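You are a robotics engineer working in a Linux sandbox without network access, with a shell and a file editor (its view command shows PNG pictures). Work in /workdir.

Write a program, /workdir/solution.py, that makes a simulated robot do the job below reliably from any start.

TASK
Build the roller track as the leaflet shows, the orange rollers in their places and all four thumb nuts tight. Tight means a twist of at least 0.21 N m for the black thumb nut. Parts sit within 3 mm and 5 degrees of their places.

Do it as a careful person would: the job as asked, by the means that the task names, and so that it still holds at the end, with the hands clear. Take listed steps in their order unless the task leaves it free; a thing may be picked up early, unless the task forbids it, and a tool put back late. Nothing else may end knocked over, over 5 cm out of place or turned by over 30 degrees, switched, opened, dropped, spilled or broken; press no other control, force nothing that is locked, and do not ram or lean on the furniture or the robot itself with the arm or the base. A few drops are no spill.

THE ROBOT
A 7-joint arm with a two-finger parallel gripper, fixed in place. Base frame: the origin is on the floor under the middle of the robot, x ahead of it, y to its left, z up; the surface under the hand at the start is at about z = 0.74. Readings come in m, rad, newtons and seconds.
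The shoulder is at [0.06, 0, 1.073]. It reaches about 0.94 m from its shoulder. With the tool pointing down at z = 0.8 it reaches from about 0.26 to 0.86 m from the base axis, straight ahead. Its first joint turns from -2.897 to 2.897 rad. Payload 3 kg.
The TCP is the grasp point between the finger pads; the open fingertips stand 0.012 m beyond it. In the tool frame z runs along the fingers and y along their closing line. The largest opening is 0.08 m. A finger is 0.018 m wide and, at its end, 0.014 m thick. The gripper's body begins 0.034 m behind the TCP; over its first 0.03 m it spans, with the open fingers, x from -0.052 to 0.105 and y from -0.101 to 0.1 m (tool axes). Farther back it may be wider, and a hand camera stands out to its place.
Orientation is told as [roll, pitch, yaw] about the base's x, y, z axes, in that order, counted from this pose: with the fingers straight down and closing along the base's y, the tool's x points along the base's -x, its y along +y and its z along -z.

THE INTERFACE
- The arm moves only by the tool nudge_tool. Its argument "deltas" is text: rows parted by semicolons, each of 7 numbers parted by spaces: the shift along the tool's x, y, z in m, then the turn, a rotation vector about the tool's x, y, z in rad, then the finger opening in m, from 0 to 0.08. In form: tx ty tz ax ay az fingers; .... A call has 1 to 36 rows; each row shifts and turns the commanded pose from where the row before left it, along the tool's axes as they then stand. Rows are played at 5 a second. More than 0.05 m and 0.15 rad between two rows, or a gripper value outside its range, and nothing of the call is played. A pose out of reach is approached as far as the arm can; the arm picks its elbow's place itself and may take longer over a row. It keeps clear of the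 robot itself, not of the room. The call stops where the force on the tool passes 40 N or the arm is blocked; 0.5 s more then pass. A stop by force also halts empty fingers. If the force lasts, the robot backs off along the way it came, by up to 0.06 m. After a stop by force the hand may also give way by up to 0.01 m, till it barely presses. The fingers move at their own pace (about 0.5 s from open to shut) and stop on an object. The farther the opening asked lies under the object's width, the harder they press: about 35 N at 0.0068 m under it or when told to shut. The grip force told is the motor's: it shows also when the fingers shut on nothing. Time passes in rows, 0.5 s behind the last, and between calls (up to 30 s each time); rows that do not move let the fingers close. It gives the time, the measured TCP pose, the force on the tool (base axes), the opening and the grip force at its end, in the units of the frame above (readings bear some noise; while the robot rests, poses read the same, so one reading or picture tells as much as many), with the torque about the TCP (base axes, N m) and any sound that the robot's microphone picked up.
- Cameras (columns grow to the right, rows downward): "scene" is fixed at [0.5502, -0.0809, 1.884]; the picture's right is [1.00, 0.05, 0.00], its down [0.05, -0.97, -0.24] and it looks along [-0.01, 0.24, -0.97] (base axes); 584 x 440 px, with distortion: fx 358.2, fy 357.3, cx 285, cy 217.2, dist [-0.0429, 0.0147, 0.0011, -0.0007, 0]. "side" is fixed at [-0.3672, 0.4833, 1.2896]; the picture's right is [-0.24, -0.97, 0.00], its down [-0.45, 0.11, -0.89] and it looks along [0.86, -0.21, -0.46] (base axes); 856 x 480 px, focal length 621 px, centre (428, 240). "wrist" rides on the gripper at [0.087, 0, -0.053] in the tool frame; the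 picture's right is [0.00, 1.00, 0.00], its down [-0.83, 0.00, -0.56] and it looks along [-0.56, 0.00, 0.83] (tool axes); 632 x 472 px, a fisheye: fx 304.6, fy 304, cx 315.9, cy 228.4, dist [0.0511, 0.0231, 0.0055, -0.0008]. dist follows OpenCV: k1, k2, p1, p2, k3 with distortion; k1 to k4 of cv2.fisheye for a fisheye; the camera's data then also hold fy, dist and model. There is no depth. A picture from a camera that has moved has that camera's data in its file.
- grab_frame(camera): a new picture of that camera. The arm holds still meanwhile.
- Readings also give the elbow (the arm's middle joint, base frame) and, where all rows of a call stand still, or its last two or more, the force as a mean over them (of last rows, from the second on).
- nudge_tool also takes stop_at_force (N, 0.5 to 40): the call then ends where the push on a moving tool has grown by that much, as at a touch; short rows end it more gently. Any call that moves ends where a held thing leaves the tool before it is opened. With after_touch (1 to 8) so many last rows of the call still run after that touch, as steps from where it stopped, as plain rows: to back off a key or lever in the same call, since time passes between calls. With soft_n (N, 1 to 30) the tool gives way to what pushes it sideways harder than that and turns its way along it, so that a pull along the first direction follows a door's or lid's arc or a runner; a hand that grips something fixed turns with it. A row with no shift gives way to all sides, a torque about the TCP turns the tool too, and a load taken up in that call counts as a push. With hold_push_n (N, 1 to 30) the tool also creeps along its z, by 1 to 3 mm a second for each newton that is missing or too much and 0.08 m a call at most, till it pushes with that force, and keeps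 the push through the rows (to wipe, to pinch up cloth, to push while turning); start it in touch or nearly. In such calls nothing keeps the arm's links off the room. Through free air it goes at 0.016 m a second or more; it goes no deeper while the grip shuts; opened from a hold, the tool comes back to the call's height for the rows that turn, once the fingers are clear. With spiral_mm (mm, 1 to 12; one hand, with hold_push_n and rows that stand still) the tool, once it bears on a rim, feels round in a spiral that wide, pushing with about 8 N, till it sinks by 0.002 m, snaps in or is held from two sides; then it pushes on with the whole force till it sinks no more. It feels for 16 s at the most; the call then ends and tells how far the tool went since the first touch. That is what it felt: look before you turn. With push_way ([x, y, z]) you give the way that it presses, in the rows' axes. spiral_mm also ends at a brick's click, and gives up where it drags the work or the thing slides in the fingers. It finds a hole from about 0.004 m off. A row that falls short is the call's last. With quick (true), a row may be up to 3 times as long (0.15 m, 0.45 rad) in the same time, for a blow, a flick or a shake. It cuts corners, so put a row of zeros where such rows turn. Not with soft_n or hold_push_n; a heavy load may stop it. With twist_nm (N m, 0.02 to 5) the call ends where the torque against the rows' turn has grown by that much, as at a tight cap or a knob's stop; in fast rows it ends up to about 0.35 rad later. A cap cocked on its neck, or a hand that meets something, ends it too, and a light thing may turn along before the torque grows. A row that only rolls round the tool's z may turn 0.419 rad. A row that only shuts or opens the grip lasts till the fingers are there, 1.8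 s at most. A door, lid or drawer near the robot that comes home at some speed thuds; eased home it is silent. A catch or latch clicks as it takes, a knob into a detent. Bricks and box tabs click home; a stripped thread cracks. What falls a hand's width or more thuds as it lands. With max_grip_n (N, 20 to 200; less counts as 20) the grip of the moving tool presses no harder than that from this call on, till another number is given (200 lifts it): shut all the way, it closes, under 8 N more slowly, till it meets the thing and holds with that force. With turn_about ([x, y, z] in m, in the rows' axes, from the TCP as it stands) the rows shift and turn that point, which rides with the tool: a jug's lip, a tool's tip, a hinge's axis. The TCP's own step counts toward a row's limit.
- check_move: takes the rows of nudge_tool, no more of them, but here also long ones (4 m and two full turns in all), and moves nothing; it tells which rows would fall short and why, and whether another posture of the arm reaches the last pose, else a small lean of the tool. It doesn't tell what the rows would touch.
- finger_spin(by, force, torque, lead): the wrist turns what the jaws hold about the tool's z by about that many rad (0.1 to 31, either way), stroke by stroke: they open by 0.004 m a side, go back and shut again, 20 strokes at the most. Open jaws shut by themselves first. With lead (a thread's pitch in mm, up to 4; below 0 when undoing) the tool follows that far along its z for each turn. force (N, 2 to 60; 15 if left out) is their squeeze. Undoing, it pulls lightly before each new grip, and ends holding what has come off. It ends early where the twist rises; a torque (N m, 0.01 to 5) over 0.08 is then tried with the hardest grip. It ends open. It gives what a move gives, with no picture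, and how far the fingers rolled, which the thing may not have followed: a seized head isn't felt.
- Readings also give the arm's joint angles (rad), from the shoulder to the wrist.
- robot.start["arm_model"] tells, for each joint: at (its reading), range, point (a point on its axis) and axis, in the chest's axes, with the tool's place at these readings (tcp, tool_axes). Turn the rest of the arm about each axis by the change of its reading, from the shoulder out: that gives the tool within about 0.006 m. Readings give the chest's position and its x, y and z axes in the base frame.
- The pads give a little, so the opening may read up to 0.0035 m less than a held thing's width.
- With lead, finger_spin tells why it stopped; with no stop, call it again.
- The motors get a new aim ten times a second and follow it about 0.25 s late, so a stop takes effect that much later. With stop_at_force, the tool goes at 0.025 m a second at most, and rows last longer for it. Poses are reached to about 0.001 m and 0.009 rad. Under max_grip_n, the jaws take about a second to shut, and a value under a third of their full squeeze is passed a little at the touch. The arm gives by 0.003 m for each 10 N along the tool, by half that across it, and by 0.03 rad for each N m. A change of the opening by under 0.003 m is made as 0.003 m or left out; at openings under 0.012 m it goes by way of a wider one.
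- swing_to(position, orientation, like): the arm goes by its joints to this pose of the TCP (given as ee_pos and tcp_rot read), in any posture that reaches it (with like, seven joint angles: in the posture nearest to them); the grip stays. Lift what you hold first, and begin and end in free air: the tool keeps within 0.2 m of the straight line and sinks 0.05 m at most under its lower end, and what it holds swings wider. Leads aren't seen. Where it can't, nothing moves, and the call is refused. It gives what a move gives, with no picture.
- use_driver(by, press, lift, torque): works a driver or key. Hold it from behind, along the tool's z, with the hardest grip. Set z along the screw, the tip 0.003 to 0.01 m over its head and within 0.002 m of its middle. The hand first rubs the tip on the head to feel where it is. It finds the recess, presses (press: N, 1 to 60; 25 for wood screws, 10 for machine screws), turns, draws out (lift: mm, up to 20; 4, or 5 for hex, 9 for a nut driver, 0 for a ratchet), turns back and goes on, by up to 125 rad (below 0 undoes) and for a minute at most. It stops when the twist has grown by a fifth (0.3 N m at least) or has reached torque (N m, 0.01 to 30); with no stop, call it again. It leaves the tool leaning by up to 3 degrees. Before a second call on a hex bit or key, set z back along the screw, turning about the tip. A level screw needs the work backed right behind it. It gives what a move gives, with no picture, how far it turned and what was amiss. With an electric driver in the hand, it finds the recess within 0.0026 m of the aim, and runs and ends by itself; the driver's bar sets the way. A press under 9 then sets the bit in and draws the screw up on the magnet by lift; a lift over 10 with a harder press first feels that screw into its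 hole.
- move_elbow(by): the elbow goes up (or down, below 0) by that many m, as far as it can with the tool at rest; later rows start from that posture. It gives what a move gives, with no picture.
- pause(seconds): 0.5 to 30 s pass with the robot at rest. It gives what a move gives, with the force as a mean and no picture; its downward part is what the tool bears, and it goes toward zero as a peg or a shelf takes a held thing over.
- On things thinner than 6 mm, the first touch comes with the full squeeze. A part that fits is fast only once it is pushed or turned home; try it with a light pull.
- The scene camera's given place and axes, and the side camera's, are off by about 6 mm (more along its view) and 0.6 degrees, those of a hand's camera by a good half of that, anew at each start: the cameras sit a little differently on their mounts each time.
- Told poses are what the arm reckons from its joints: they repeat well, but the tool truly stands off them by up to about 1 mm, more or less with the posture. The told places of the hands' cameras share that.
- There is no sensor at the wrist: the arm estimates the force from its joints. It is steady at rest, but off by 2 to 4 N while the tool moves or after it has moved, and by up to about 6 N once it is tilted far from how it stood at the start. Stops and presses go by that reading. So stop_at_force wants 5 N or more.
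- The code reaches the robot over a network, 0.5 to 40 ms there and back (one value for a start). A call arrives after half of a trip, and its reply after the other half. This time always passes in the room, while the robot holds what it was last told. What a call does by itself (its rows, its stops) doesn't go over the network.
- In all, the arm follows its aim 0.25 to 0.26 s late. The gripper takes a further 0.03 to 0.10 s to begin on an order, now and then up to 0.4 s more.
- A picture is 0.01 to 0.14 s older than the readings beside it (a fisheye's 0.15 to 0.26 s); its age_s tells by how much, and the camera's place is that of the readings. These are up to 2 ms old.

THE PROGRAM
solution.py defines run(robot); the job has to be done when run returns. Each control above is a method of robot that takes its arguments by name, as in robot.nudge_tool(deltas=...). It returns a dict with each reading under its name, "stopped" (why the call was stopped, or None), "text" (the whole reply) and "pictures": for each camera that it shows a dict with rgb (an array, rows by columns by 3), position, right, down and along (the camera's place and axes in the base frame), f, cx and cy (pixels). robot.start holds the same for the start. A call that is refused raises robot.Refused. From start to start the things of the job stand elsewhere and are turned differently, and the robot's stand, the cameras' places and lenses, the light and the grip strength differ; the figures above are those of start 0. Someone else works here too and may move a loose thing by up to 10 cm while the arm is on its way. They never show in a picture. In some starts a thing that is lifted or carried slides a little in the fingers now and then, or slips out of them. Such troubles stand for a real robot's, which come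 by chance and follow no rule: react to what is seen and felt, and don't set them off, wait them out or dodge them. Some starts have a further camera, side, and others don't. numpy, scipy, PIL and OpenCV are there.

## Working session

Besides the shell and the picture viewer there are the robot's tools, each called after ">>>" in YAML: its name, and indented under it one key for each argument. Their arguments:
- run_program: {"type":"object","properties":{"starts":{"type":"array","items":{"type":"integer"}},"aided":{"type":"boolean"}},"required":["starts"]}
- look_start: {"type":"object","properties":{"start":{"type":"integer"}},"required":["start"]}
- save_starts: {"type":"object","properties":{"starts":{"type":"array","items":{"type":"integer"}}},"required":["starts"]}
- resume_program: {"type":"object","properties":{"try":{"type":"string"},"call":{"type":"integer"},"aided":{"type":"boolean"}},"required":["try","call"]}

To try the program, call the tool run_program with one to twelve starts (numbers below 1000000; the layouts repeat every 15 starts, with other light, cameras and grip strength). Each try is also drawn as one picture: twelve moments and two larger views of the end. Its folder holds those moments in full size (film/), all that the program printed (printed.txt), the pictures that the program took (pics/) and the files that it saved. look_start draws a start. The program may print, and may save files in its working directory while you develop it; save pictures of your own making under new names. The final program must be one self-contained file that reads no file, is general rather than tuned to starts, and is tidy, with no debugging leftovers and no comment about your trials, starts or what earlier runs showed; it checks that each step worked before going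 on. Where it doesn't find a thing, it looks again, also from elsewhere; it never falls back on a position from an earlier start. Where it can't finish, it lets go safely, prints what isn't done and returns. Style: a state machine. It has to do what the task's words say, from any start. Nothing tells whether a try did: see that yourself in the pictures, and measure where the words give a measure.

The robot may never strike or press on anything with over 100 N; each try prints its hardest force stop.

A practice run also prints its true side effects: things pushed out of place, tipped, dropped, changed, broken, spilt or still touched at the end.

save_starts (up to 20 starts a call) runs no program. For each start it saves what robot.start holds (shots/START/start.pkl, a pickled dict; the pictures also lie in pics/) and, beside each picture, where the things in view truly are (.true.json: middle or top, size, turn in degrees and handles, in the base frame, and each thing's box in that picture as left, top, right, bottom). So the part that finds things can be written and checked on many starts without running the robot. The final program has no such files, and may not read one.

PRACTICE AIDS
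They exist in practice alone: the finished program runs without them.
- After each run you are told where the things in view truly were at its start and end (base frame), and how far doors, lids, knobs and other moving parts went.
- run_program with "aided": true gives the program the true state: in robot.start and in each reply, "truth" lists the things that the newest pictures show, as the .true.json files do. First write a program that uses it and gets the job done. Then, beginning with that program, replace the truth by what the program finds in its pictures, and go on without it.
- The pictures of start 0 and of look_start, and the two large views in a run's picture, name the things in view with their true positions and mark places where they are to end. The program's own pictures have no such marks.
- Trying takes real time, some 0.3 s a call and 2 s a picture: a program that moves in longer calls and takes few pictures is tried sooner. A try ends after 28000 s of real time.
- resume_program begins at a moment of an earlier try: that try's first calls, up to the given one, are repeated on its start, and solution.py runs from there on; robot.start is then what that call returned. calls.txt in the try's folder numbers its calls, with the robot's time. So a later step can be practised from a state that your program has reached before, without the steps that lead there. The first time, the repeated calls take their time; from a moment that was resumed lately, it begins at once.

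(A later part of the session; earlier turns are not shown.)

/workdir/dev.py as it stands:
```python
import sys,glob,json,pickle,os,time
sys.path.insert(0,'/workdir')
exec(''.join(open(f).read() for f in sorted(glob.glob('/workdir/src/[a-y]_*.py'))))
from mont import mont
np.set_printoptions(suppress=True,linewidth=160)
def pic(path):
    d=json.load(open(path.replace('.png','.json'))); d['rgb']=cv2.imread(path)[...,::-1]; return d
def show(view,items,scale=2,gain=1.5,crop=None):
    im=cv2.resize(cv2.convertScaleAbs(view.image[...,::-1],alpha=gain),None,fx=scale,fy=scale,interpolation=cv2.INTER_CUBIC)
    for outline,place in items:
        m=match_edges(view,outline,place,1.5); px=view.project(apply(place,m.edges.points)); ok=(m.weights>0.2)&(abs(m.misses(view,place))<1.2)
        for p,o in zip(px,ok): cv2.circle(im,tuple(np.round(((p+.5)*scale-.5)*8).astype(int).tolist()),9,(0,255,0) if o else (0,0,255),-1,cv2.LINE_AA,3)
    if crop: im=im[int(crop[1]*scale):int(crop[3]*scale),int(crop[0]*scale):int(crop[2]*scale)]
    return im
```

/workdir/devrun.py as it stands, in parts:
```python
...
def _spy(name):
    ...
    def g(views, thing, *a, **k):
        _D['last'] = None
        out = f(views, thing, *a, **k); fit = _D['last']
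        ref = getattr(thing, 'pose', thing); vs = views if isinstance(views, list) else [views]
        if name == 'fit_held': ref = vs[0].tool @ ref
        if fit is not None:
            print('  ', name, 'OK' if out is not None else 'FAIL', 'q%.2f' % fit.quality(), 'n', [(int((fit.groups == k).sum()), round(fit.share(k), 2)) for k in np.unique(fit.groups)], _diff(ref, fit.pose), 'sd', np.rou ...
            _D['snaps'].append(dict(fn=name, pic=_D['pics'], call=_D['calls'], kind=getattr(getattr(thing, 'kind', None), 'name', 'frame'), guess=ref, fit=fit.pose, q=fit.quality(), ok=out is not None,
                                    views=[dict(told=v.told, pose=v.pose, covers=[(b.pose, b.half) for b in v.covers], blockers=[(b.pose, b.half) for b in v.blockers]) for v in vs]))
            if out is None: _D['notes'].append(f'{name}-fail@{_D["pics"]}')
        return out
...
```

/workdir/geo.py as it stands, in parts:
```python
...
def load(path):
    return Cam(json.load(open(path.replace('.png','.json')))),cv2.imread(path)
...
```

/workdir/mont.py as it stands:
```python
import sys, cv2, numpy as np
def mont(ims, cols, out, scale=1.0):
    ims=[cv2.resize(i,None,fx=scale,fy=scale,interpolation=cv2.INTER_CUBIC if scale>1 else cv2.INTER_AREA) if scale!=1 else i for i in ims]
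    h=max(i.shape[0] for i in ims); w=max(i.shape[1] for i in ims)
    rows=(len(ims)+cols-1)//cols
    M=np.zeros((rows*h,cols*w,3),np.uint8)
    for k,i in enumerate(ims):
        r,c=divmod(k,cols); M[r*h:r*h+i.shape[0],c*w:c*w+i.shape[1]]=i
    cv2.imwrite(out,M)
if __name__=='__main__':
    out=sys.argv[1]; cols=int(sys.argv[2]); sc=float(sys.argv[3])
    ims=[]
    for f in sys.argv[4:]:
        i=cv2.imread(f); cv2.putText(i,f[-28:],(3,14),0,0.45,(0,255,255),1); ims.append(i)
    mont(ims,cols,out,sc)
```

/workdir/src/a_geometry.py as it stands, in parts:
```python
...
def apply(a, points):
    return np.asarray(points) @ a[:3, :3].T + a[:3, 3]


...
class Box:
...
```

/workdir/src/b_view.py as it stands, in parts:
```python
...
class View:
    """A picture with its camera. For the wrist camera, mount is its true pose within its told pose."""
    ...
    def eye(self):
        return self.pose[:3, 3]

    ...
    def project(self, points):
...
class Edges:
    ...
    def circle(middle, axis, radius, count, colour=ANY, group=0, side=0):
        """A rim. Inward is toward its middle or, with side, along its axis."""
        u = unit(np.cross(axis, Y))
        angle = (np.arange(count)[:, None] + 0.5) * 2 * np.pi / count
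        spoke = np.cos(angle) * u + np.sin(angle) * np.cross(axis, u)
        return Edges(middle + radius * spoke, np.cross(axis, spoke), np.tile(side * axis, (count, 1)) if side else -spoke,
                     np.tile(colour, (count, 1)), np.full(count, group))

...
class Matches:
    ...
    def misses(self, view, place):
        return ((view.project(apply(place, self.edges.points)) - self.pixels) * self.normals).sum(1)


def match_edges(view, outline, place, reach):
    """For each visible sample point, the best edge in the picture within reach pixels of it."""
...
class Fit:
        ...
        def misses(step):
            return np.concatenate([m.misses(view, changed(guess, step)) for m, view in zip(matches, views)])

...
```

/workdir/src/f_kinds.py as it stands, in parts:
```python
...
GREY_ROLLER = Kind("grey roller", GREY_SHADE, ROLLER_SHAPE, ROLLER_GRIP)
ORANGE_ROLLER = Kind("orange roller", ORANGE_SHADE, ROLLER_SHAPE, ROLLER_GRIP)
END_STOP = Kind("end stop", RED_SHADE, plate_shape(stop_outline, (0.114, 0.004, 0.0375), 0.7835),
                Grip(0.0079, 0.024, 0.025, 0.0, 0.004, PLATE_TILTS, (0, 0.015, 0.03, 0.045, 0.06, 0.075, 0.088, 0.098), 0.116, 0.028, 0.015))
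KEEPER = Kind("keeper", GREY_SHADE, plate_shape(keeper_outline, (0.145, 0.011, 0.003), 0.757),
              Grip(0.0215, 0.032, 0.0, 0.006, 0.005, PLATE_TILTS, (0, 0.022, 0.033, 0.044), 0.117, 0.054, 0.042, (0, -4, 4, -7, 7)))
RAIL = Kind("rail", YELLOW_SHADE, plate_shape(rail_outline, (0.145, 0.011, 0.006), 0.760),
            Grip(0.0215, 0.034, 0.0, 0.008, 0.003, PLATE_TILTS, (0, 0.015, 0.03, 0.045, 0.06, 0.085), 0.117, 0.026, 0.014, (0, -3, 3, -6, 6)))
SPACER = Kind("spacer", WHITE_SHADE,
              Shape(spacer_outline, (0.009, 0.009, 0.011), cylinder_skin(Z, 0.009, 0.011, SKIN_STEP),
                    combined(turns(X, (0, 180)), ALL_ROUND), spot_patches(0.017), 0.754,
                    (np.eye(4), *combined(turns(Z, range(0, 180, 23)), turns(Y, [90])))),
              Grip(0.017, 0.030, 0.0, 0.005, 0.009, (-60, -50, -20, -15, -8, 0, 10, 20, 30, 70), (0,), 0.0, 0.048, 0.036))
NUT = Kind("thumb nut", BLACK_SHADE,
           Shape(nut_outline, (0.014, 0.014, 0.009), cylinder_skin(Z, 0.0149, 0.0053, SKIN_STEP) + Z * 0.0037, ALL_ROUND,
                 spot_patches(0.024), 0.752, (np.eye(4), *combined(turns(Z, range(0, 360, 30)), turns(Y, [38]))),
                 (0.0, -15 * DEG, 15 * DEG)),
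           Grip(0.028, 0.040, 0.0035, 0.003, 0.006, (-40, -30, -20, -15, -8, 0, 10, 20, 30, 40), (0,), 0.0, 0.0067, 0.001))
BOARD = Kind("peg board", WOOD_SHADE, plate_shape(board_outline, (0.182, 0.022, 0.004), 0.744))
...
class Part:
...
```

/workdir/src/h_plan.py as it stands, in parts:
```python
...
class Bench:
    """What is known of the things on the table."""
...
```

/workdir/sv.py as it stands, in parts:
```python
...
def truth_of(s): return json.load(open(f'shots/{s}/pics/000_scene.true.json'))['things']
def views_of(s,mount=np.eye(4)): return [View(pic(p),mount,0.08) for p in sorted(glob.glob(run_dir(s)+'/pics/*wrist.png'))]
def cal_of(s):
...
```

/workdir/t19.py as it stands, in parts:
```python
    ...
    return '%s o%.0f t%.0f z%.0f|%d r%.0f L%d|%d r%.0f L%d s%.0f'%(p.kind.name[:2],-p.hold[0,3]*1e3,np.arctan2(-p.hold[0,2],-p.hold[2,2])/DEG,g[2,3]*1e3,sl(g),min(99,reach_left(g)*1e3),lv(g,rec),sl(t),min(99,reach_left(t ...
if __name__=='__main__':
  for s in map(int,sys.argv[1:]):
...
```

>>> run_program:
  starts: [0,3,6]

```text
start 0: the program ran to its end; ended at 606 s after 339 calls; force stops 0; side effects: none; picture: runs/015_start0/film.png
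truly, at the start (base frame, m): track frame middle [0.593, 0.303, 0.789], turned -42.0 degrees; grey track roller middle [0.248, 0.436, 0.766], turned 46.0 degrees; grey track roller middle [0.31, 0.499, 0.766], turned 46.0 degrees; grey track roller middle [0.341, 0.53, 0.766], turned 46.0 degrees; grey track roller middle [0.402, 0.593, 0.766], turned 46.0 degrees; orange brake roller middle [0.279, 0.468, 0.766], turned 46.0 degrees; grey track roller middle [0.433, 0.625, 0.766], turned 46.0 degrees; orange brake roller middle [0.372, 0.562, 0.766], turned 46.0 degrees; axle keeper middle [0.757, 0.104, 0.757], turned 28.0 degrees; yellow guide rail middle [0.804, 0.016, 0.76], turned 28.0 degrees; axle keeper middle [0.781, 0.06, 0.757], turned 28.0 degrees; yellow guide rail middle [0.828, -0.028, 0.76], turned 28.0 degrees; red end stop middle [0.852, -0.075, 0.784], turned 28.0 degrees; white spacer middle [0.483, 0.067, 0.751], turned -81.0 degrees; white spacer middle [0.479, 0.196, 0.749], turned -43.0 degrees; white spacer middle [0.55, 0.136, 0.751], turned 137.0 degrees
truly, at the end (base frame, m): track frame middle [0.593, 0.302, 0.789], turned -42.0 degrees; grey track roller middle [0.52, 0.367, 0.779], turned 138.0 degrees; grey track roller middle [0.652, 0.249, 0.779], turned -42.0 degrees; grey track roller middle [0.488, 0.396, 0.779], turned 138.0 degrees; grey track roller middle [0.554, 0.338, 0.779], turned -42.0 degrees; orange brake roller middle [0.685, 0.22, 0.779], turned -42.0 degrees; grey track roller middle [0.587, 0.308, 0.779], turned 138.0 degrees; orange brake roller middle [0.619, 0.279, 0.779], turned -42.0 degrees; axle keeper middle [0.519, 0.231, 0.788], turned 138.0 degrees; yellow guide rail middle [0.804, 0.016,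 0.76], turned 28.0 degrees; axle keeper middle [0.655, 0.384, 0.788], turned 138.0 degrees; yellow guide rail middle [0.828, -0.028, 0.76], turned 28.0 degrees; red end stop middle [0.705, 0.203, 0.794], turned 48.0 degrees; white spacer middle [0.493, 0.471, 0.749], turned -58.0 degrees; white spacer middle [0.479, 0.196, 0.749], turned -43.0 degrees; white spacer middle [0.55, 0.136, 0.751], turned 137.0 degrees
filled 10 tight 0 t 606.4 pics 105 cpu 205; insert>ALIGN keeper @54; fit_frame-fail@60; align>PUT_BACK keeper @60; put_back>SURVEY keeper @60; insert>ALIGN keeper @74; fit_seated-fail@83; check>SURVEY spacer @83; fit_frame-fail@95; align>PUT_BACK spacer @95; put_back>SURVEY spacer @95; until

start 3: the program ran to its end; ended at 612 s after 347 calls; force stops 0; side effects: none; picture: runs/015_start3/film.png
truly, at the start (base frame, m): track frame middle [0.564, 0.418, 0.789], turned 117.0 degrees; grey track roller middle [0.183, 0.517, 0.766], turned 43.0 degrees; grey track roller middle [0.247, 0.577, 0.766], turned 43.0 degrees; grey track roller middle [0.279, 0.607, 0.766], turned 43.0 degrees; grey track roller middle [0.343, 0.668, 0.766], turned 43.0 degrees; orange brake roller middle [0.215, 0.547, 0.766], turned 43.0 degrees; grey track roller middle [0.375, 0.698, 0.766], turned 43.0 degrees; orange brake roller middle [0.311, 0.637, 0.766], turned 43.0 degrees; axle keeper middle [0.678, 0.174, 0.757], turned 59.0 degrees; yellow guide rail middle [0.763, 0.123, 0.76], turned 59.0 degrees; axle keeper middle [0.721, 0.148, 0.757], turned 59.0 degrees; yellow guide rail middle [0.806, 0.097, 0.76], turned 59.0 degrees; red end stop middle [0.852, 0.069, 0.784], turned 59.0 degrees; white spacer middle [0.301, 0.395, 0.759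], turned -45.0 degrees; white spacer middle [0.416, 0.209, 0.751], turned 145.0 degrees; white spacer middle [0.383, 0.325, 0.759], turned 112.0 degrees
truly, at the end (base frame, m): track frame middle [0.564, 0.418, 0.789], turned 117.0 degrees; grey track roller middle [0.587, 0.371, 0.779], turned -63.0 degrees; grey track roller middle [0.529, 0.489, 0.779], turned -63.0 degrees; grey track roller middle [0.608, 0.332, 0.779], turned 117.0 degrees; grey track roller middle [0.628, 0.292, 0.779], turned -63.0 degrees; orange brake roller middle [0.549, 0.449, 0.779], turned -63.0 degrees; grey track roller middle [0.568, 0.41, 0.779], turned -63.0 degrees; orange brake roller middle [0.508, 0.528, 0.779], turned 117.0 degrees; axle keeper middle [0.476, 0.363, 0.788], turned 117.0 degrees; yellow guide rail middle [0.763, 0.123, 0.76], turned 59.0 degrees; axle keeper middle [0.721, 0.149, 0.757], turned 59.0 degrees; yellow guide rail middle [0.806, 0.097, 0.76], turned 59.0 degrees; red end stop middle [0.497, 0.551, 0.794], turned 27.0 degrees; white spacer middle [0.301, 0.395, 0.759], turned -45.0 degrees; white spacer middle [0.416, 0.209, 0.751], turned 145.0 degrees; white spacer middle [0.383, 0.325, 0.759], turned 112.0 degrees
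filled 9 tight 0 t 611.8 pics 108 cpu 207; fit_frame-fail@34; fit_frame-fail@39; insert>ALIGN grey roller @39; fit_frame-fail@42; insert>ALIGN grey roller @42; insert>ALIGN grey roller @45; fit_frame-fail@48; insert>ALIGN grey roller @48; fit_frame-fail@51; insert>ALIGN grey roller @51; fit_frame-fail@54; insert>PUT_BACK grey roller @54; put_back>SURVEY grey roller @54; fit_frame-fail@68; fit_frame-fail@86; align>PUT_BACK keeper @86; put_back>SURVEY keeper @86; fit_frame-fail@98; align>PUT_BACK keeper @98; put_back>SURVEY keeper @98; until

start 6: the program ran to its end; ended at 559 s after 305 calls; force stops 0; side effects: none; picture: runs/015_start6/film.png
truly, at the start (base frame, m): track frame middle [0.474, 0.459, 0.789], turned -45.0 degrees; grey track roller middle [0.06, 0.576, 0.766], turned 41.0 degrees; grey track roller middle [0.127, 0.633, 0.766], turned 41.0 degrees; grey track roller middle [0.16, 0.662, 0.766], turned 41.0 degrees; grey track roller middle [0.227, 0.72, 0.766], turned 41.0 degrees; orange brake roller middle [0.094, 0.604, 0.766], turned 41.0 degrees; grey track roller middle [0.26, 0.749, 0.766], turned 41.0 degrees; orange brake roller middle [0.193, 0.691, 0.766], turned 41.0 degrees; axle keeper middle [0.613, 0.217, 0.757], turned 69.0 degrees; yellow guide rail middle [0.707, 0.182, 0.76], turned 69.0 degrees; axle keeper middle [0.66, 0.2, 0.757], turned 69.0 degrees; yellow guide rail middle [0.754, 0.164, 0.76], turned 69.0 degrees; red end stop middle [0.803, 0.146, 0.784], turned 69.0 degrees; white spacer middle [0.007, 0.539, 0.751], turned -1.0 degrees; white spacer middle [0.198, 0.484, 0.751], turned 93.0 degrees; white spacer middle [0.469, 0.26, 0.751], turned -133.0 degrees
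truly, at the end (base frame, m): track frame middle [0.474, 0.459, 0.789], turned -45.0 degrees; grey track roller middle [0.53, 0.402, 0.779], turned 135.0 degrees; grey track roller middle [0.436, 0.495, 0.779], turned -45.0 degrees; grey track roller middle [0.374, 0.558, 0.779], turned 135.0 degrees; grey track roller middle [0.406, 0.527, 0.779], turned 135.0 degrees; orange brake roller middle [0.499, 0.433, 0.779], turned -45.0 degrees; grey track roller middle [0.468, 0.465, 0.779], turned 135.0 degrees; orange brake roller middle [0.561, 0.372, 0.779], turned 135.0 degrees; axle keeper middle [0.396, 0.392, 0.788], turned 135.0 degrees; yellow guide rail middle [0.707, 0.182, 0.76], turned 69.0 degrees; axle keeper middle [0.66, 0.199, 0.757], turned 69.0 degrees; yellow guide rail middle [0.754, 0.164, 0.76], turned 69.0 degrees; red end stop middle [0.58, 0.353, 0.794], turned 45.0 degrees; white spacer middle [0.007, 0.539, 0.751], turned -1.0 degrees; white spacer middle [0.198, 0.484, 0.751], turned 93.0 degrees; white spacer middle [0.469, 0.26, 0.751], turned -133.0 degrees
filled 9 tight 0 t 559.2 pics 92 cpu 210; fit_frame-fail@43; align>PUT_BACK grey roller @43; put_back>SURVEY grey roller @43; fit_frame-fail@70; align>PUT_BACK keeper @70; put_back>SURVEY keeper @70; fit_frame-fail@82; align>PUT_BACK keeper @82; put_back>SURVEY keeper @82; until
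```

```bash
cd /workdir && cat > lg.sh <<'E'
#!/bin/bash
# lg.sh run : fits and states only
grep -v '^   #\|^      ' runs/$1/log.txt | cut -c1-${2:-200}
E
chmod +x lg.sh; ./lg.sh 015_start0 | grep -v '^==' | head -150
```

```text
   mount [1.3 -2.8 -1.4 mm; -0.1 0.0 0.5 deg] frame [0.5934 0.303  0.785 ] -41.599019343992865 cpu 43
   plan grey roller from [0.4334 0.6249 0.7663] to [-0.009  0.    -0.006] offset 39 tilt 15 short 0
   fit_lying OK q1.00 n [(80, 1.0), (23, 1.0)] [-0.2 -0.5 -0.1 mm; -0.0 -0.2 -0.1 deg] sd [0.3 0.1 0.5]
   fit_held OK q0.98 n [(36, 0.97), (12, 1.0)] [-1.2 0.2 -0.3 mm; -0.0 0.8 -0.1 deg] sd [0.4 0.1 0.6]
   fit_frame OK q0.91 n [(96, 1.0), (56, 1.0), (16, 0.69), (8, 0.75)] [-0.1 -0.2 0.5 mm; 0.0 0.0 0.0 deg] sd [0.2 0.1 0.2]
   fit_held OK q1.00 n [(38, 1.0), (12, 1.0)] [0.3 -0.1 1.3 mm; 0.0 -1.1 -0.1 deg] sd [0.3 0.1 0.5]
   fit_frame OK q0.83 n [(78, 1.0), (8, 1.0), (12, 0.25)] [0.4 0.2 0.3 mm; 0.0 0.0 0.0 deg] sd [0.2 0.  0.2]
   fit_held OK q1.00 n [(38, 1.0), (12, 1.0)] [-0.0 -0.0 0.0 mm; 0.0 -0.0 0.0 deg] sd [0.3 0.1 0.5]
   fit_frame OK q0.86 n [(53, 0.79), (12, 1.0)] [-0.7 -0.0 -0.7 mm; 0.1 0.0 0.0 deg] sd [0.2 0.  0.3]
   fit_seated OK q1.00 n [(80, 1.0), (24, 1.0)] [-0.4 -0.7 1.3 mm; 0.0 -0.1 -0.1 deg] sd [0.3 0.1 0.6]
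   plan grey roller from [0.2479 0.4361 0.7648] to [-0.097  0.    -0.006] offset -1 tilt 15 short 0
   fit_lying OK q0.94 n [(80, 0.91), (24, 1.0)] [-0.1 -0.2 1.5 mm; -0.0 -0.2 -0.0 deg] sd [0.1 0.1 0.4]
   fit_held OK q0.96 n [(54, 0.94), (12, 1.0)] [1.4 0.3 0.3 mm; -0.0 0.2 -0.1 deg] sd [0.1 0.1 0.3]
   fit_frame OK q0.98 n [(84, 1.0), (39, 0.97), (23, 0.96), (6, 1.0)] [-0.4 -0.2 -0.0 mm; 0.2 -0.0 0.0 deg] sd [0.2 0.1 0.2]
   fit_held OK q0.94 n [(54, 0.9), (12, 1.0)] [0.0 -0.0 0.6 mm; 0.0 -0.7 -0.0 deg] sd [0.1 0.1 0.3]
   fit_frame OK q0.89 n [(27, 1.0), (19, 1.0), (6, 0.5)] [-0.2 -0.1 0.1 mm; 0.1 -0.0 0.0 deg] sd [0.2 0.2 0.2]
   fit_held OK q0.99 n [(55, 0.98), (12, 1.0)] [-0.0 -0.0 -0.1 mm; 0.0 -0.0 -0.0 deg] sd [0.1 0.1 0.3]
   fit_frame OK q0.80 n [(17, 0.81), (16, 1.0), (6, 0.5)] [-0.3 0.2 -0.1 mm; 0.1 -0.0 0.1 deg] sd [0.3 0.3 0.3]
   fit_seated OK q1.00 n [(80, 1.0), (24, 1.0)] [0.1 -1.3 -0.3 mm; 0.0 -0.7 -0.3 deg] sd [0.1 0.1 0.5]
   plan orange roller from [0.2792 0.4676 0.7655] to [ 0.123  0.    -0.006] offset -1 tilt 15 short 0
   fit_lying OK q0.98 n [(80, 0.96), (24, 1.0)] [1.1 -0.5 0.4 mm; -0.0 -0.4 -0.0 deg] sd [0.1 0.1 0.4]
   fit_held OK q0.96 n [(56, 0.94), (12, 1.0)] [0.7 0.3 0.5 mm; 0.0 -0.0 -0.1 deg] sd [0.1 0.1 0.3]
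   fit_frame OK q1.00 n [(81, 1.0), (13, 1.0), (15, 1.0)] [1.6 -0.1 0.3 mm; 0.1 0.0 -0.0 deg] sd [0.3 0.1 0.3]
   fit_held OK q1.00 n [(55, 1.0), (12, 1.0)] [0.0 -0.1 0.5 mm; 0.0 -0.8 -0.0 deg] sd [0.1 0.1 0.3]
   fit_frame OK q0.95 n [(32, 0.93), (22, 0.91), (6, 1.0), (5, 1.0)] [-0.4 -0.4 -0.1 mm; 0.2 0.0 -0.1 deg] sd [0.2 0.2 0.2]
   fit_held OK q1.00 n [(55, 1.0), (12, 1.0)] [-0.0 -0.0 0.0 mm; -0.0 -0.2 0.1 deg] sd [0.1 0.1 0.3]
   fit_frame OK q0.97 n [(28, 0.91), (19, 1.0), (6, 1.0), (4, 1.0)] [0.0 0.3 -0.0 mm; 0.3 0.0 0.0 deg] sd [0.2 0.2 0.2]
   fit_seated OK q1.00 n [(80, 1.0), (24, 1.0)] [-0.4 -0.3 -0.1 mm; 0.0 -0.7 -0.1 deg] sd [0.1 0.1 0.5]
   plan grey roller from [0.3099 0.4988 0.766 ] to [ 0.079  0.    -0.006] offset -0 tilt -0 short 0
   fit_lying OK q0.99 n [(80, 0.99), (22, 1.0)] [-0.2 -0.4 0.5 mm; 0.0 0.2 -0.1 deg] sd [0.1 0.1 0.4]
   fit_held OK q1.00 n [(66, 1.0), (12, 1.0)] [0.5 0.3 -0.1 mm; -0.0 0.3 -0.1 deg] sd [0.1 0.  0.2]
   fit_frame OK q0.94 n [(51, 0.99), (48, 1.0), (9, 0.67), (9, 1.0)] [-0.0 -0.1 0.4 mm; 0.1 0.0 0.0 deg] sd [0.2 0.1 0.2]
   fit_held OK q0.99 n [(67, 0.99), (12, 1.0)] [0.1 -0.0 0.5 mm; 0.0 -0.4 -0.0 deg] sd [0.1 0.  0.2]
   fit_frame OK q0.84 n [(28, 1.0), (13, 1.0), (9, 0.56), (2, 0.5)] [-0.4 -0.5 0.1 mm; 0.2 0.2 0.2 deg] sd [0.2 0.1 0.1]
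   fit_held OK q0.99 n [(66, 0.99), (12, 1.0)] [0.0 0.0 0.0 mm; -0.0 -0.2 0.0 deg] sd [0.1 0.  0.2]
   fit_frame OK q0.94 n [(11, 0.9), (6, 1.0)] [0.6 -0.5 -0.4 mm; -0.1 -0.0 -0.2 deg] sd [0.8 0.2 0.6]
   fit_seated OK q0.99 n [(80, 0.99), (22, 1.0)] [0.6 -0.2 0.8 mm; -0.0 0.1 -0.1 deg] sd [0.1 0.1 0.4]
   plan grey roller from [0.3405 0.5299 0.766 ] to [-0.141  0.    -0.006] offset 39 tilt 15 short 0
   fit_lying OK q1.00 n [(80, 0.99), (23, 1.0)] [-0.7 1.2 0.9 mm; 0.0 0.2 -0.2 deg] sd [0.3 0.1 0.5]
   fit_held OK q0.91 n [(39, 0.86), (12, 1.0)] [-1.1 0.3 -2.5 mm; -0.0 1.9 -0.0 deg] sd [0.4 0.1 0.7]
   fit_frame OK q1.00 n [(72, 0.99), (20, 1.0), (9, 1.0)] [-0.8 1.1 0.3 mm; 0.1 -0.1 0.0 deg] sd [0.2 0.1 0.3]
   fit_held OK q0.94 n [(36, 0.9), (12, 1.0)] [0.6 -0.0 2.6 mm; 0.0 -2.1 -0.0 deg] sd [0.4 0.1 0.5]
   fit_frame OK q0.77 n [(30, 0.93), (16, 1.0), (3, 0.0)] [0.3 0.0 0.3 mm; -0.0 0.0 0.0 deg] sd [0.3 0.2 0.5]
   fit_held OK q0.96 n [(36, 0.93), (12, 1.0)] [0.0 0.0 -0.1 mm; 0.0 0.0 0.0 deg] sd [0.3 0.1 0.5]
   fit_frame OK q0.85 n [(22, 0.86), (8, 1.0), (2, 0.5)] [-0.4 0.1 -0.4 mm; 0.0 -0.0 -0.0 deg] sd [0.2 0.2 0.4]
   fit_seated OK q0.97 n [(80, 0.96), (24, 1.0)] [-0.5 -0.9 1.6 mm; -0.0 0.2 -0.1 deg] sd [0.3 0.1 0.6]
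   plan orange roller from [0.3717 0.5619 0.7666] to [ 0.035  0.    -0.006] offset -0 tilt -0 short 0
   fit_lying OK q0.97 n [(80, 0.95), (22, 1.0)] [0.3 -0.3 -0.1 mm; 0.0 0.2 -0.2 deg] sd [0.1 0.1 0.4]
   fit_held OK q0.99 n [(65, 0.98), (12, 1.0)] [-0.2 0.3 -0.6 mm; -0.0 0.1 -0.2 deg] sd [0.1 0.1 0.2]
   fit_frame OK q0.90 n [(40, 1.0), (26, 1.0), (6, 1.0), (12, 0.5)] [1.1 0.1 -0.0 mm; 0.1 0.1 -0.5 deg] sd [0.3 0.1 0.2]
   fit_held OK q1.00 n [(65, 1.0), (12, 1.0)] [0.0 -0.0 0.5 mm; 0.0 -0.2 -0.0 deg] sd [0.1 0.  0.2]
   fit_frame OK q0.93 n [(17, 0.88), (8, 1.0)] [-1.3 -2.2 0.6 mm; 0.0 0.0 0.4 deg] sd [1.5 0.6 0.4]
   fit_held OK q1.00 n [(65, 1.0), (12, 1.0)] [0.1 -0.0 0.3 mm; 0.0 0.7 0.0 deg] sd [0.1 0.  0.2]
   fit_frame OK q0.95 n [(5, 0.89), (5, 1.0)] [1.2 0.9 0.4 mm; 0.0 -0.0 0.0 deg] sd [1.8 0.3 0.6]
   fit_seated OK q1.00 n [(80, 1.0), (22, 1.0)] [-0.4 0.5 0.7 mm; -0.0 0.4 -0.1 deg] sd [0.1 0.1 0.4]
   plan grey roller from [0.4023 0.593  0.7671] to [-0.053  0.    -0.006] offset -0 tilt -0 short 0
   fit_lying OK q1.00 n [(80, 1.0), (22, 1.0)] [0.6 -0.1 -0.3 mm; 0.0 0.3 -0.4 deg] sd [0.1 0.1 0.4]
   fit_held OK q0.96 n [(66, 0.93), (12, 1.0)] [0.3 0.2 -0.8 mm; 0.0 0.2 0.1 deg] sd [0.1 0.  0.2]
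   fit_frame OK q0.98 n [(21, 0.95), (9, 1.0), (6, 1.0)] [-0.0 1.0 0.4 mm; 0.0 -0.0 0.1 deg] sd [0.9 0.3 0.4]
   fit_held OK q1.00 n [(66, 1.0), (12, 1.0)] [0.0 -0.0 0.4 mm; -0.0 -0.2 0.0 deg] sd [0.1 0.  0.2]
   fit_frame OK q1.00 n [(4, 1.0)] [0.0 0.2 0.0 mm; 0.0 0.0 -0.0 deg] sd [3.  2.  0.6]
   fit_held OK q1.00 n [(66, 1.0), (12, 1.0)] [0.1 0.0 0.1 mm; 0.0 -0.1 -0.0 deg] sd [0.1 0.  0.2]
   fit_frame OK q0.50 n [(2, 0.5)] [0.0 -1.8 0.0 mm; -0.0 0.0 0.1 deg] sd [3.  0.4 0.7]
   fit_seated OK q1.00 n [(80, 1.0), (22, 1.0)] [1.8 -0.1 1.2 mm; -0.0 0.4 -0.1 deg] sd [0.1 0.1 0.4]
   plan end stop from [ 0.8535 -0.0751  0.7841] to [0.149  0.     0.0095] offset 30 tilt -0 short 0
   fit_lying OK q1.00 n [(60, 1.0), (46, 1.0)] [0.3 0.6 0.7 mm; -0.1 0.2 0.0 deg] sd [0.2 0.1 0.5]
   fit_held OK q0.99 n [(44, 0.98), (36, 1.0)] [-0.9 0.2 -2.7 mm; 0.0 0.1 -0.1 deg] sd [0.1 0.1 0.4]
   fit_frame OK q0.99 n [(82, 0.99), (11, 1.0)] [0.4 2.1 -0.2 mm; 0.1 -0.0 -0.2 deg] sd [0.4 0.1 0.3]
   fit_held OK q0.99 n [(44, 1.0), (36, 0.97)] [-0.1 -0.0 -0.3 mm; 0.0 0.0 -0.0 deg] sd [0.1 0.1 0.5]
   fit_frame OK q0.97 n [(47, 0.96), (12, 1.0)] [0.0 0.6 -0.1 mm; 0.1 -0.0 -0.2 deg] sd [0.2 0.2 0.4]
   fit_held OK q0.97 n [(46, 1.0), (36, 0.94)] [0.0 -0.0 -0.3 mm; -0.1 0.1 0.0 deg] sd [0.1 0.1 0.5]
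   fit_frame OK q0.94 n [(43, 0.91), (12, 1.0)] [0.2 0.1 0.0 mm; 0.0 0.0 -0.1 deg] sd [0.2 0.2 0.4]
   fit_seated OK q0.96 n [(60, 0.92), (46, 1.0)] [0.1 0.5 0.9 mm; -0.1 0.2 0.4 deg] sd [0.2 0.1 0.6]
   plan keeper from [0.7816 0.0601 0.7571] to [-0.009  0.103  0.003] offset 33 tilt -0 short 12
   fit_lying OK q1.00 n [(80, 1.0), (8, 1.0), (32, 1.0)] [-0.4 0.5 0.4 mm; 0.0 -0.1 0.0 deg] sd [0.2 0.1 0.4]
   fit_held OK q0.93 n [(55, 1.0), (16, 0.81)] [-0.7 0.2 -0.4 mm; -0.0 0.2 0.0 deg] sd [0.1 0.1 0.3]
   fit_frame OK q0.94 n [(10, 0.94)] [0.0 -1.5 0.1 mm; -0.0 0.0 0.0 deg] sd [3.  1.2 0.7]
   fit_held OK q0.95 n [(53, 1.0), (16, 0.88)] [-0.0 -0.0 0.1 mm; -0.0 0.0 -0.0 deg] sd [0.1 0.1 0.4]
   fit_frame OK q0.88 n [(8, 0.88)] [0.0 -0.5 0.0 mm; -0.0 0.0 0.1 deg] sd [3.  1.4 0.7]
   fit_held OK q0.97 n [(53, 0.98), (16, 0.94)] [0.0 0.0 -0.1 mm; -0.0 -0.0 -0.0 deg] sd [0.1 0.1 0.4]
   fit_frame OK q0.86 n [(7, 0.86)] [0.0 -0.3 0.0 mm; -0.0 0.0 0.0 deg] sd [3.  1.4 0.6]
!! insert>ALIGN keeper @54
   fit_held OK q0.97 n [(53, 0.98), (16, 0.94)] [-0.0 -0.0 -0.0 mm; -0.0 -0.0 -0.0 deg] sd [0.1 0.1 0.4]
   fit_frame OK q0.88 n [(8, 0.88)] [-0.0 0.0 -0.0 mm; 0.0 0.0 0.1 deg] sd [3.  1.3 0.7]
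   fit_held OK q0.98 n [(53, 1.0), (16, 0.94)] [-0.0 -0.0 0.1 mm; -0.0 -0.0 -0.0 deg] sd [0.1 0.1 0.4]
   fit_frame OK q0.88 n [(8, 0.88)] [-0.0 0.0 -0.0 mm; 0.0 0.0 0.0 deg] sd [3.  1.4 0.7]
   fit_held OK q0.83 n [(55, 1.0), (16, 0.54)] [-0.0 -0.0 -0.3 mm; -0.0 0.3 0.0 deg] sd [0.1 0.1 0.3]
   fit_frame OK q0.50 n [(2, 0.5)] [0.0 -0.4 0.0 mm; -0.0 0.0 0.0 deg] sd [3.  1.8 0.6]
   fit_seated OK q0.88 n [(80, 0.99), (8, 0.62), (32, 0.87)] [0.2 -0.3 1.3 mm; -0.0 0.3 0.0 deg] sd [0.2 0.1 0.6]
   plan keeper from [0.7581 0.1043 0.757 ] to [-0.009 -0.103  0.003] offset 45 tilt -10 short 13
   fit_lying OK q0.93 n [(80, 1.0), (8, 1.0), (32, 0.78)] [0.3 -0.1 -0.1 mm; -0.0 0.0 -0.0 deg] sd [0.2 0.1 0.4]
   fit_held OK q0.97 n [(71, 0.99), (8, 1.0), (32, 0.93)] [0.5 0.1 0.5 mm; 0.0 0.2 -0.2 deg] sd [0.1 0.1 0.1]
   fit_frame FAIL q0.00 n [] [0.0 0.0 0.0 mm; 0.0 0.0 0.0 deg] sd [3.  3.  0.7]
!! align>PUT_BACK keeper @60
!! put_back>SURVEY keeper @60
   fit_frame OK q0.86 n [(527, 0.78), (283, 0.97)] [-0.6 1.5 0.7 mm; -0.1 -0.0 0.2 deg] sd [0.1 0.1 0.2]
   mount [1.3 -2.8 -1.4 mm; -0.1 0.0 0.5 deg] frame [0.5935 0.3029 0.785 ] -41.597957399634225 cpu 44
   plan keeper from [0.7588 0.1033 0.7572] to [-0.009 -0.103  0.003] offset -2 tilt 15 short 13
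   fit_lying OK q1.00 n [(76, 1.0), (8, 1.0), (32, 1.0)] [-0.0 0.4 -0.1 mm; -0.0 -0.2 -0.0 deg] sd [0.3 0.1 0.4]
   fit_held OK q1.00 n [(38, 1.0)] [-0.0 0.2 0.4 mm; -0.0 -0.2 -0.0 deg] sd [5.  0.1 0.5]
   fit_frame OK q1.00 n [(4, 1.0)] [0.0 0.5 0.0 mm; 0.0 0.0 -0.0 deg] sd [3.  1.  0.7]
   fit_held OK q1.00 n [(40, 1.0)] [-0.0 -0.0 0.1 mm; 0.0 -0.1 -0.0 deg] sd [5.  0.1 0.5]
   fit_frame OK q1.00 n [(4, 1.0)] [0.0 -0.2 -0.0 mm; -0.0 -0.0 0.0 deg] sd [3.  1.  0.7]
   fit_held OK q0.98 n [(40, 0.98)] [-0.0 -0.0 0.2 mm; 0.0 -0.1 -0.0 deg] sd [5.  0.1 0.5]
   fit_frame OK q1.00 n [(4, 1.0)] [0.0 0.3 0.0 mm; 0.0 0.0 -0.0 deg] sd [3.  1.1 0.7]
!! insert>ALIGN keeper @74
   fit_held OK q1.00 n [(40, 1.0)] [-0.0 0.0 -0.1 mm; -0.0 0.0 0.0 deg] sd [5.  0.1 0.5]
   fit_frame OK q1.00 n [(4, 1.0)] [-0.0 -0.1 -0.0 mm; -0.0 0.0 -0.0 deg] sd [3.  1.  0.7]
   fit_held OK q1.00 n [(40, 1.0)] [-0.0 -0.0 -0.0 mm; 0.0 0.0 -0.0 deg] sd [5.  0.1 0.5]
   fit_frame OK q1.00 n [(4, 1.0)] [0.0 0.2 0.0 mm; 0.0 0.0 -0.1 deg] sd [3.  1.1 0.7]
   fit_held OK q0.97 n [(40, 0.97)] [-0.0 0.0 -0.0 mm; -0.0 0.0 0.0 deg] sd [5.  0.1 0.5]
   fit_frame OK q1.00 n [(4, 1.0)] [-0.0 -0.1 -0.0 mm; -0.0 0.0 -0.0 deg] sd [3.  1.1 0.7]
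   fit_seated OK q0.86 n [(79, 1.0), (8, 0.62), (32, 0.78)] [-0.8 -0.0 1.2 mm; -0.0 0.3 0.1 deg] sd [0.3 0.1 0.6]
   plan spacer from [0.4837 0.0673 0.7514] to [-0.119  0.103  0.017] offset -0 tilt -0 short 7
   fit_lying OK q0.86 n [(10, 1.0), (24, 0.96), (16, 0.62)] [0.0 0.2 0.3 mm; -0.5 -1.1 0.0 deg] sd [0.5 0.1 0.8]
   fit_held OK q0.88 n [(17, 0.76), (16, 1.0)] [4.6 0.2 -3.8 mm; -0.0 3.8 -0.0 deg] sd [0.6 0.2 0.4]
   fit_frame OK q0.96 n [(4, 0.91), (8, 1.0)] [-0.5 -0.6 -0.0 mm; -0.0 -0.0 0.1 deg] sd [0.8 0.8 0.7]
   fit_held OK q0.89 n [(17, 0.78), (16, 1.0)] [0.4 -0.0 -0.2 mm; 0.0 0.6 -0.0 deg] sd [0.6 0.2 0.4]
   fit_frame OK q0.87 n [(3, 0.61), (7, 1.0)] [-0.2 -0.2 0.0 mm; -0.0 0.0 -0.0 deg] sd [1.  0.9 0.7]
   fit_held OK q0.89 n [(17, 0.79), (16, 1.0)] [0.1 -0.0 -0.1 mm; 0.1 -0.0 -0.0 deg] sd [0.6 0.2 0.3]
   fit_frame OK q0.88 n [(2, 0.5), (7, 1.0)] [-0.1 0.3 0.0 mm; -0.0 0.0 -0.1 deg] sd [1.1 0.9 0.7]
   fit_seated FAIL q0.29 n [(8, 0.09), (24, 0.37), (16, 0.35)] [-3.9 0.8 -4.9 mm; -0.9 -0.8 0.0 deg] sd [1.2 0.4 2.2]
!! check>SURVEY spacer @83
   fit_frame OK q0.84 n [(302, 0.72), (270, 0.97)] [0.7 -0.1 0.7 mm; -0.0 -0.0 0.1 deg] sd [0.1 0.1 0.3]
   mount [1.3 -2.8 -1.4 mm; -0.1 0.0 0.5 deg] frame [0.5934 0.3029 0.785 ] -41.643075267689575 cpu 43
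   plan spacer from [0.3703 0.1831 0.7511] to [0.101 0.103 0.017] offset -0 tilt -0 short 7
   fit_lying OK q0.86 n [(10, 1.0), (24, 0.96), (16, 0.62)] [0.2 0.0 -0.0 mm; 0.2 -1.0 0.0 deg] sd [0.5 0.1 0.8]
   fit_held OK q0.72 n [(16, 1.0), (16, 0.44)] [1.2 0.2 -0.3 mm; 0.0 -1.6 0.0 deg] sd [0.6 0.2 0.4]
   fit_frame FAIL q0.37 n [(2, 0.37)] [0.0 0.4 0.0 mm; 0.0 -0.0 0.0 deg] sd [3.  1.2 0.7]
!! align>PUT_BACK spacer @95
!! put_back>SURVEY spacer @95
   fit_frame OK q0.84 n [(342, 0.69), (267, 1.0)] [0.2 0.0 0.6 mm; 0.0 -0.0 0.0 deg] sd [0.1 0.1 0.3]
   mount [1.3 -2.8 -1.4 mm; -0.1 0.0 0.5 deg] frame [0.5936 0.3027 0.785 ] -41.633917053291555 cpu 50
   plan spacer from [0.3701 0.181  0.751 ] to [-0.119  0.103  0.017] offset -0 tilt -0 short 7
!! until
```

```bash
cd /workdir && ls runs/015_start0/pics | head -8; cat > rv.py <<'E'
from dev import *
KN={k.name:k for k in (GREY_ROLLER,ORANGE_ROLLER,END_STOP,KEEPER,RAIL,SPACER,NUT,BOARD)}
class Run:
    def __init__(s,name):
        s.dir='/workdir/runs/'+name; s.snaps=pickle.load(open(s.dir+'/snaps.pkl','rb'))
        s.files=sorted(glob.glob(s.dir+'/pics/*wrist.png')); s.mount=next((x['mount'] for x in s.snaps if x['fn']=='survey'),np.eye(4))
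        s.off=1 if os.path.basename(s.files[0]).startswith('000') else 0
    def file(s,n): return s.files[n-1+s.off]
    def at(s,n,fn=None): return [x for x in s.snaps if x['pic']==n and (fn is None or x['fn']==fn)]
    def view(s,n,opening=0.08,snap=None):
        v=View(pic(s.file(n)),s.mount,opening)
        if snap:
            d=snap['views'][-1]; v.covers=[Box(*b) for b in d['covers']]; v.blockers=[Box(*b) for b in d['blockers']]
        return v
    def bench(s,n):
        x=[x for x in s.snaps if 'bench' in x and x['pic']<=n][-1]; d=x['bench']; b=Bench(d['frame']); seats=[q for st in b.steps for q in st]
        b.filled=[seats[i] for i in d['filled']]; b.loose=[Part(KN[k],p) for k,p in d['loose']]; b.boards=[Part(BOARD,p) for p in d['boards']]
        b.leaflet=d['leaflet'] and Box(*d['leaflet']); b.wood=d['wood'].astype(float); b.shunned=d['shunned']; return b
    def draw(s,n,scale=1,gain=1.5,marks=True):
        xs=[x for x in s.at(n) if 'fit' in x]
        im=cv2.resize(cv2.convertScaleAbs(cv2.imread(s.file(n)),alpha=gain),None,fx=scale,fy=scale,interpolation=cv2.INTER_CUBIC)
        for x in xs if marks else []:
            v=s.view(n,snap=x); o=frame_outline if x['kind']=='frame' else KN[x['kind']].shape.outline
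            m=match_edges(v,o,x['fit'],1.5); px=v.project(apply(x['fit'],m.edges.points)); ok=(m.weights>0.2)&(abs(m.misses(v,x['fit']))<1.2)
            for p,k in zip(px,ok): cv2.circle(im,tuple(np.round(((p+.5)*scale-.5)*8).astype(int).tolist()),9,(0,255,0) if k else (0,0,255),-1,cv2.LINE_AA,3)
        cv2.putText(im,f'{s.dir[-11:]} {n} '+' '.join(x['fn'][4:]+'%.2f'%x['q'] for x in xs),(60,16),0,0.5,(0,255,255),1); return im
if __name__=='__main__':
    # rv.py cols scale run:pic,pic ...
    ims=[]
    for a in sys.argv[3:]:
        r,ps=a.split(':'); R=Run(r); ims+=[R.draw(abs(int(p)),float(sys.argv[2]),marks=int(p)>0) for p in ps.split(',')]
    mont(ims,int(sys.argv[1]),'v/rv.png')
E
python3 rv.py 3 1 015_start0:52,53,54,60,73,74,81,82,83
```

```text
000_scene.json
000_scene.png
000_side.json
000_side.png
000_wrist.json
000_wrist.png
003_wrist.json
003_wrist.png
```

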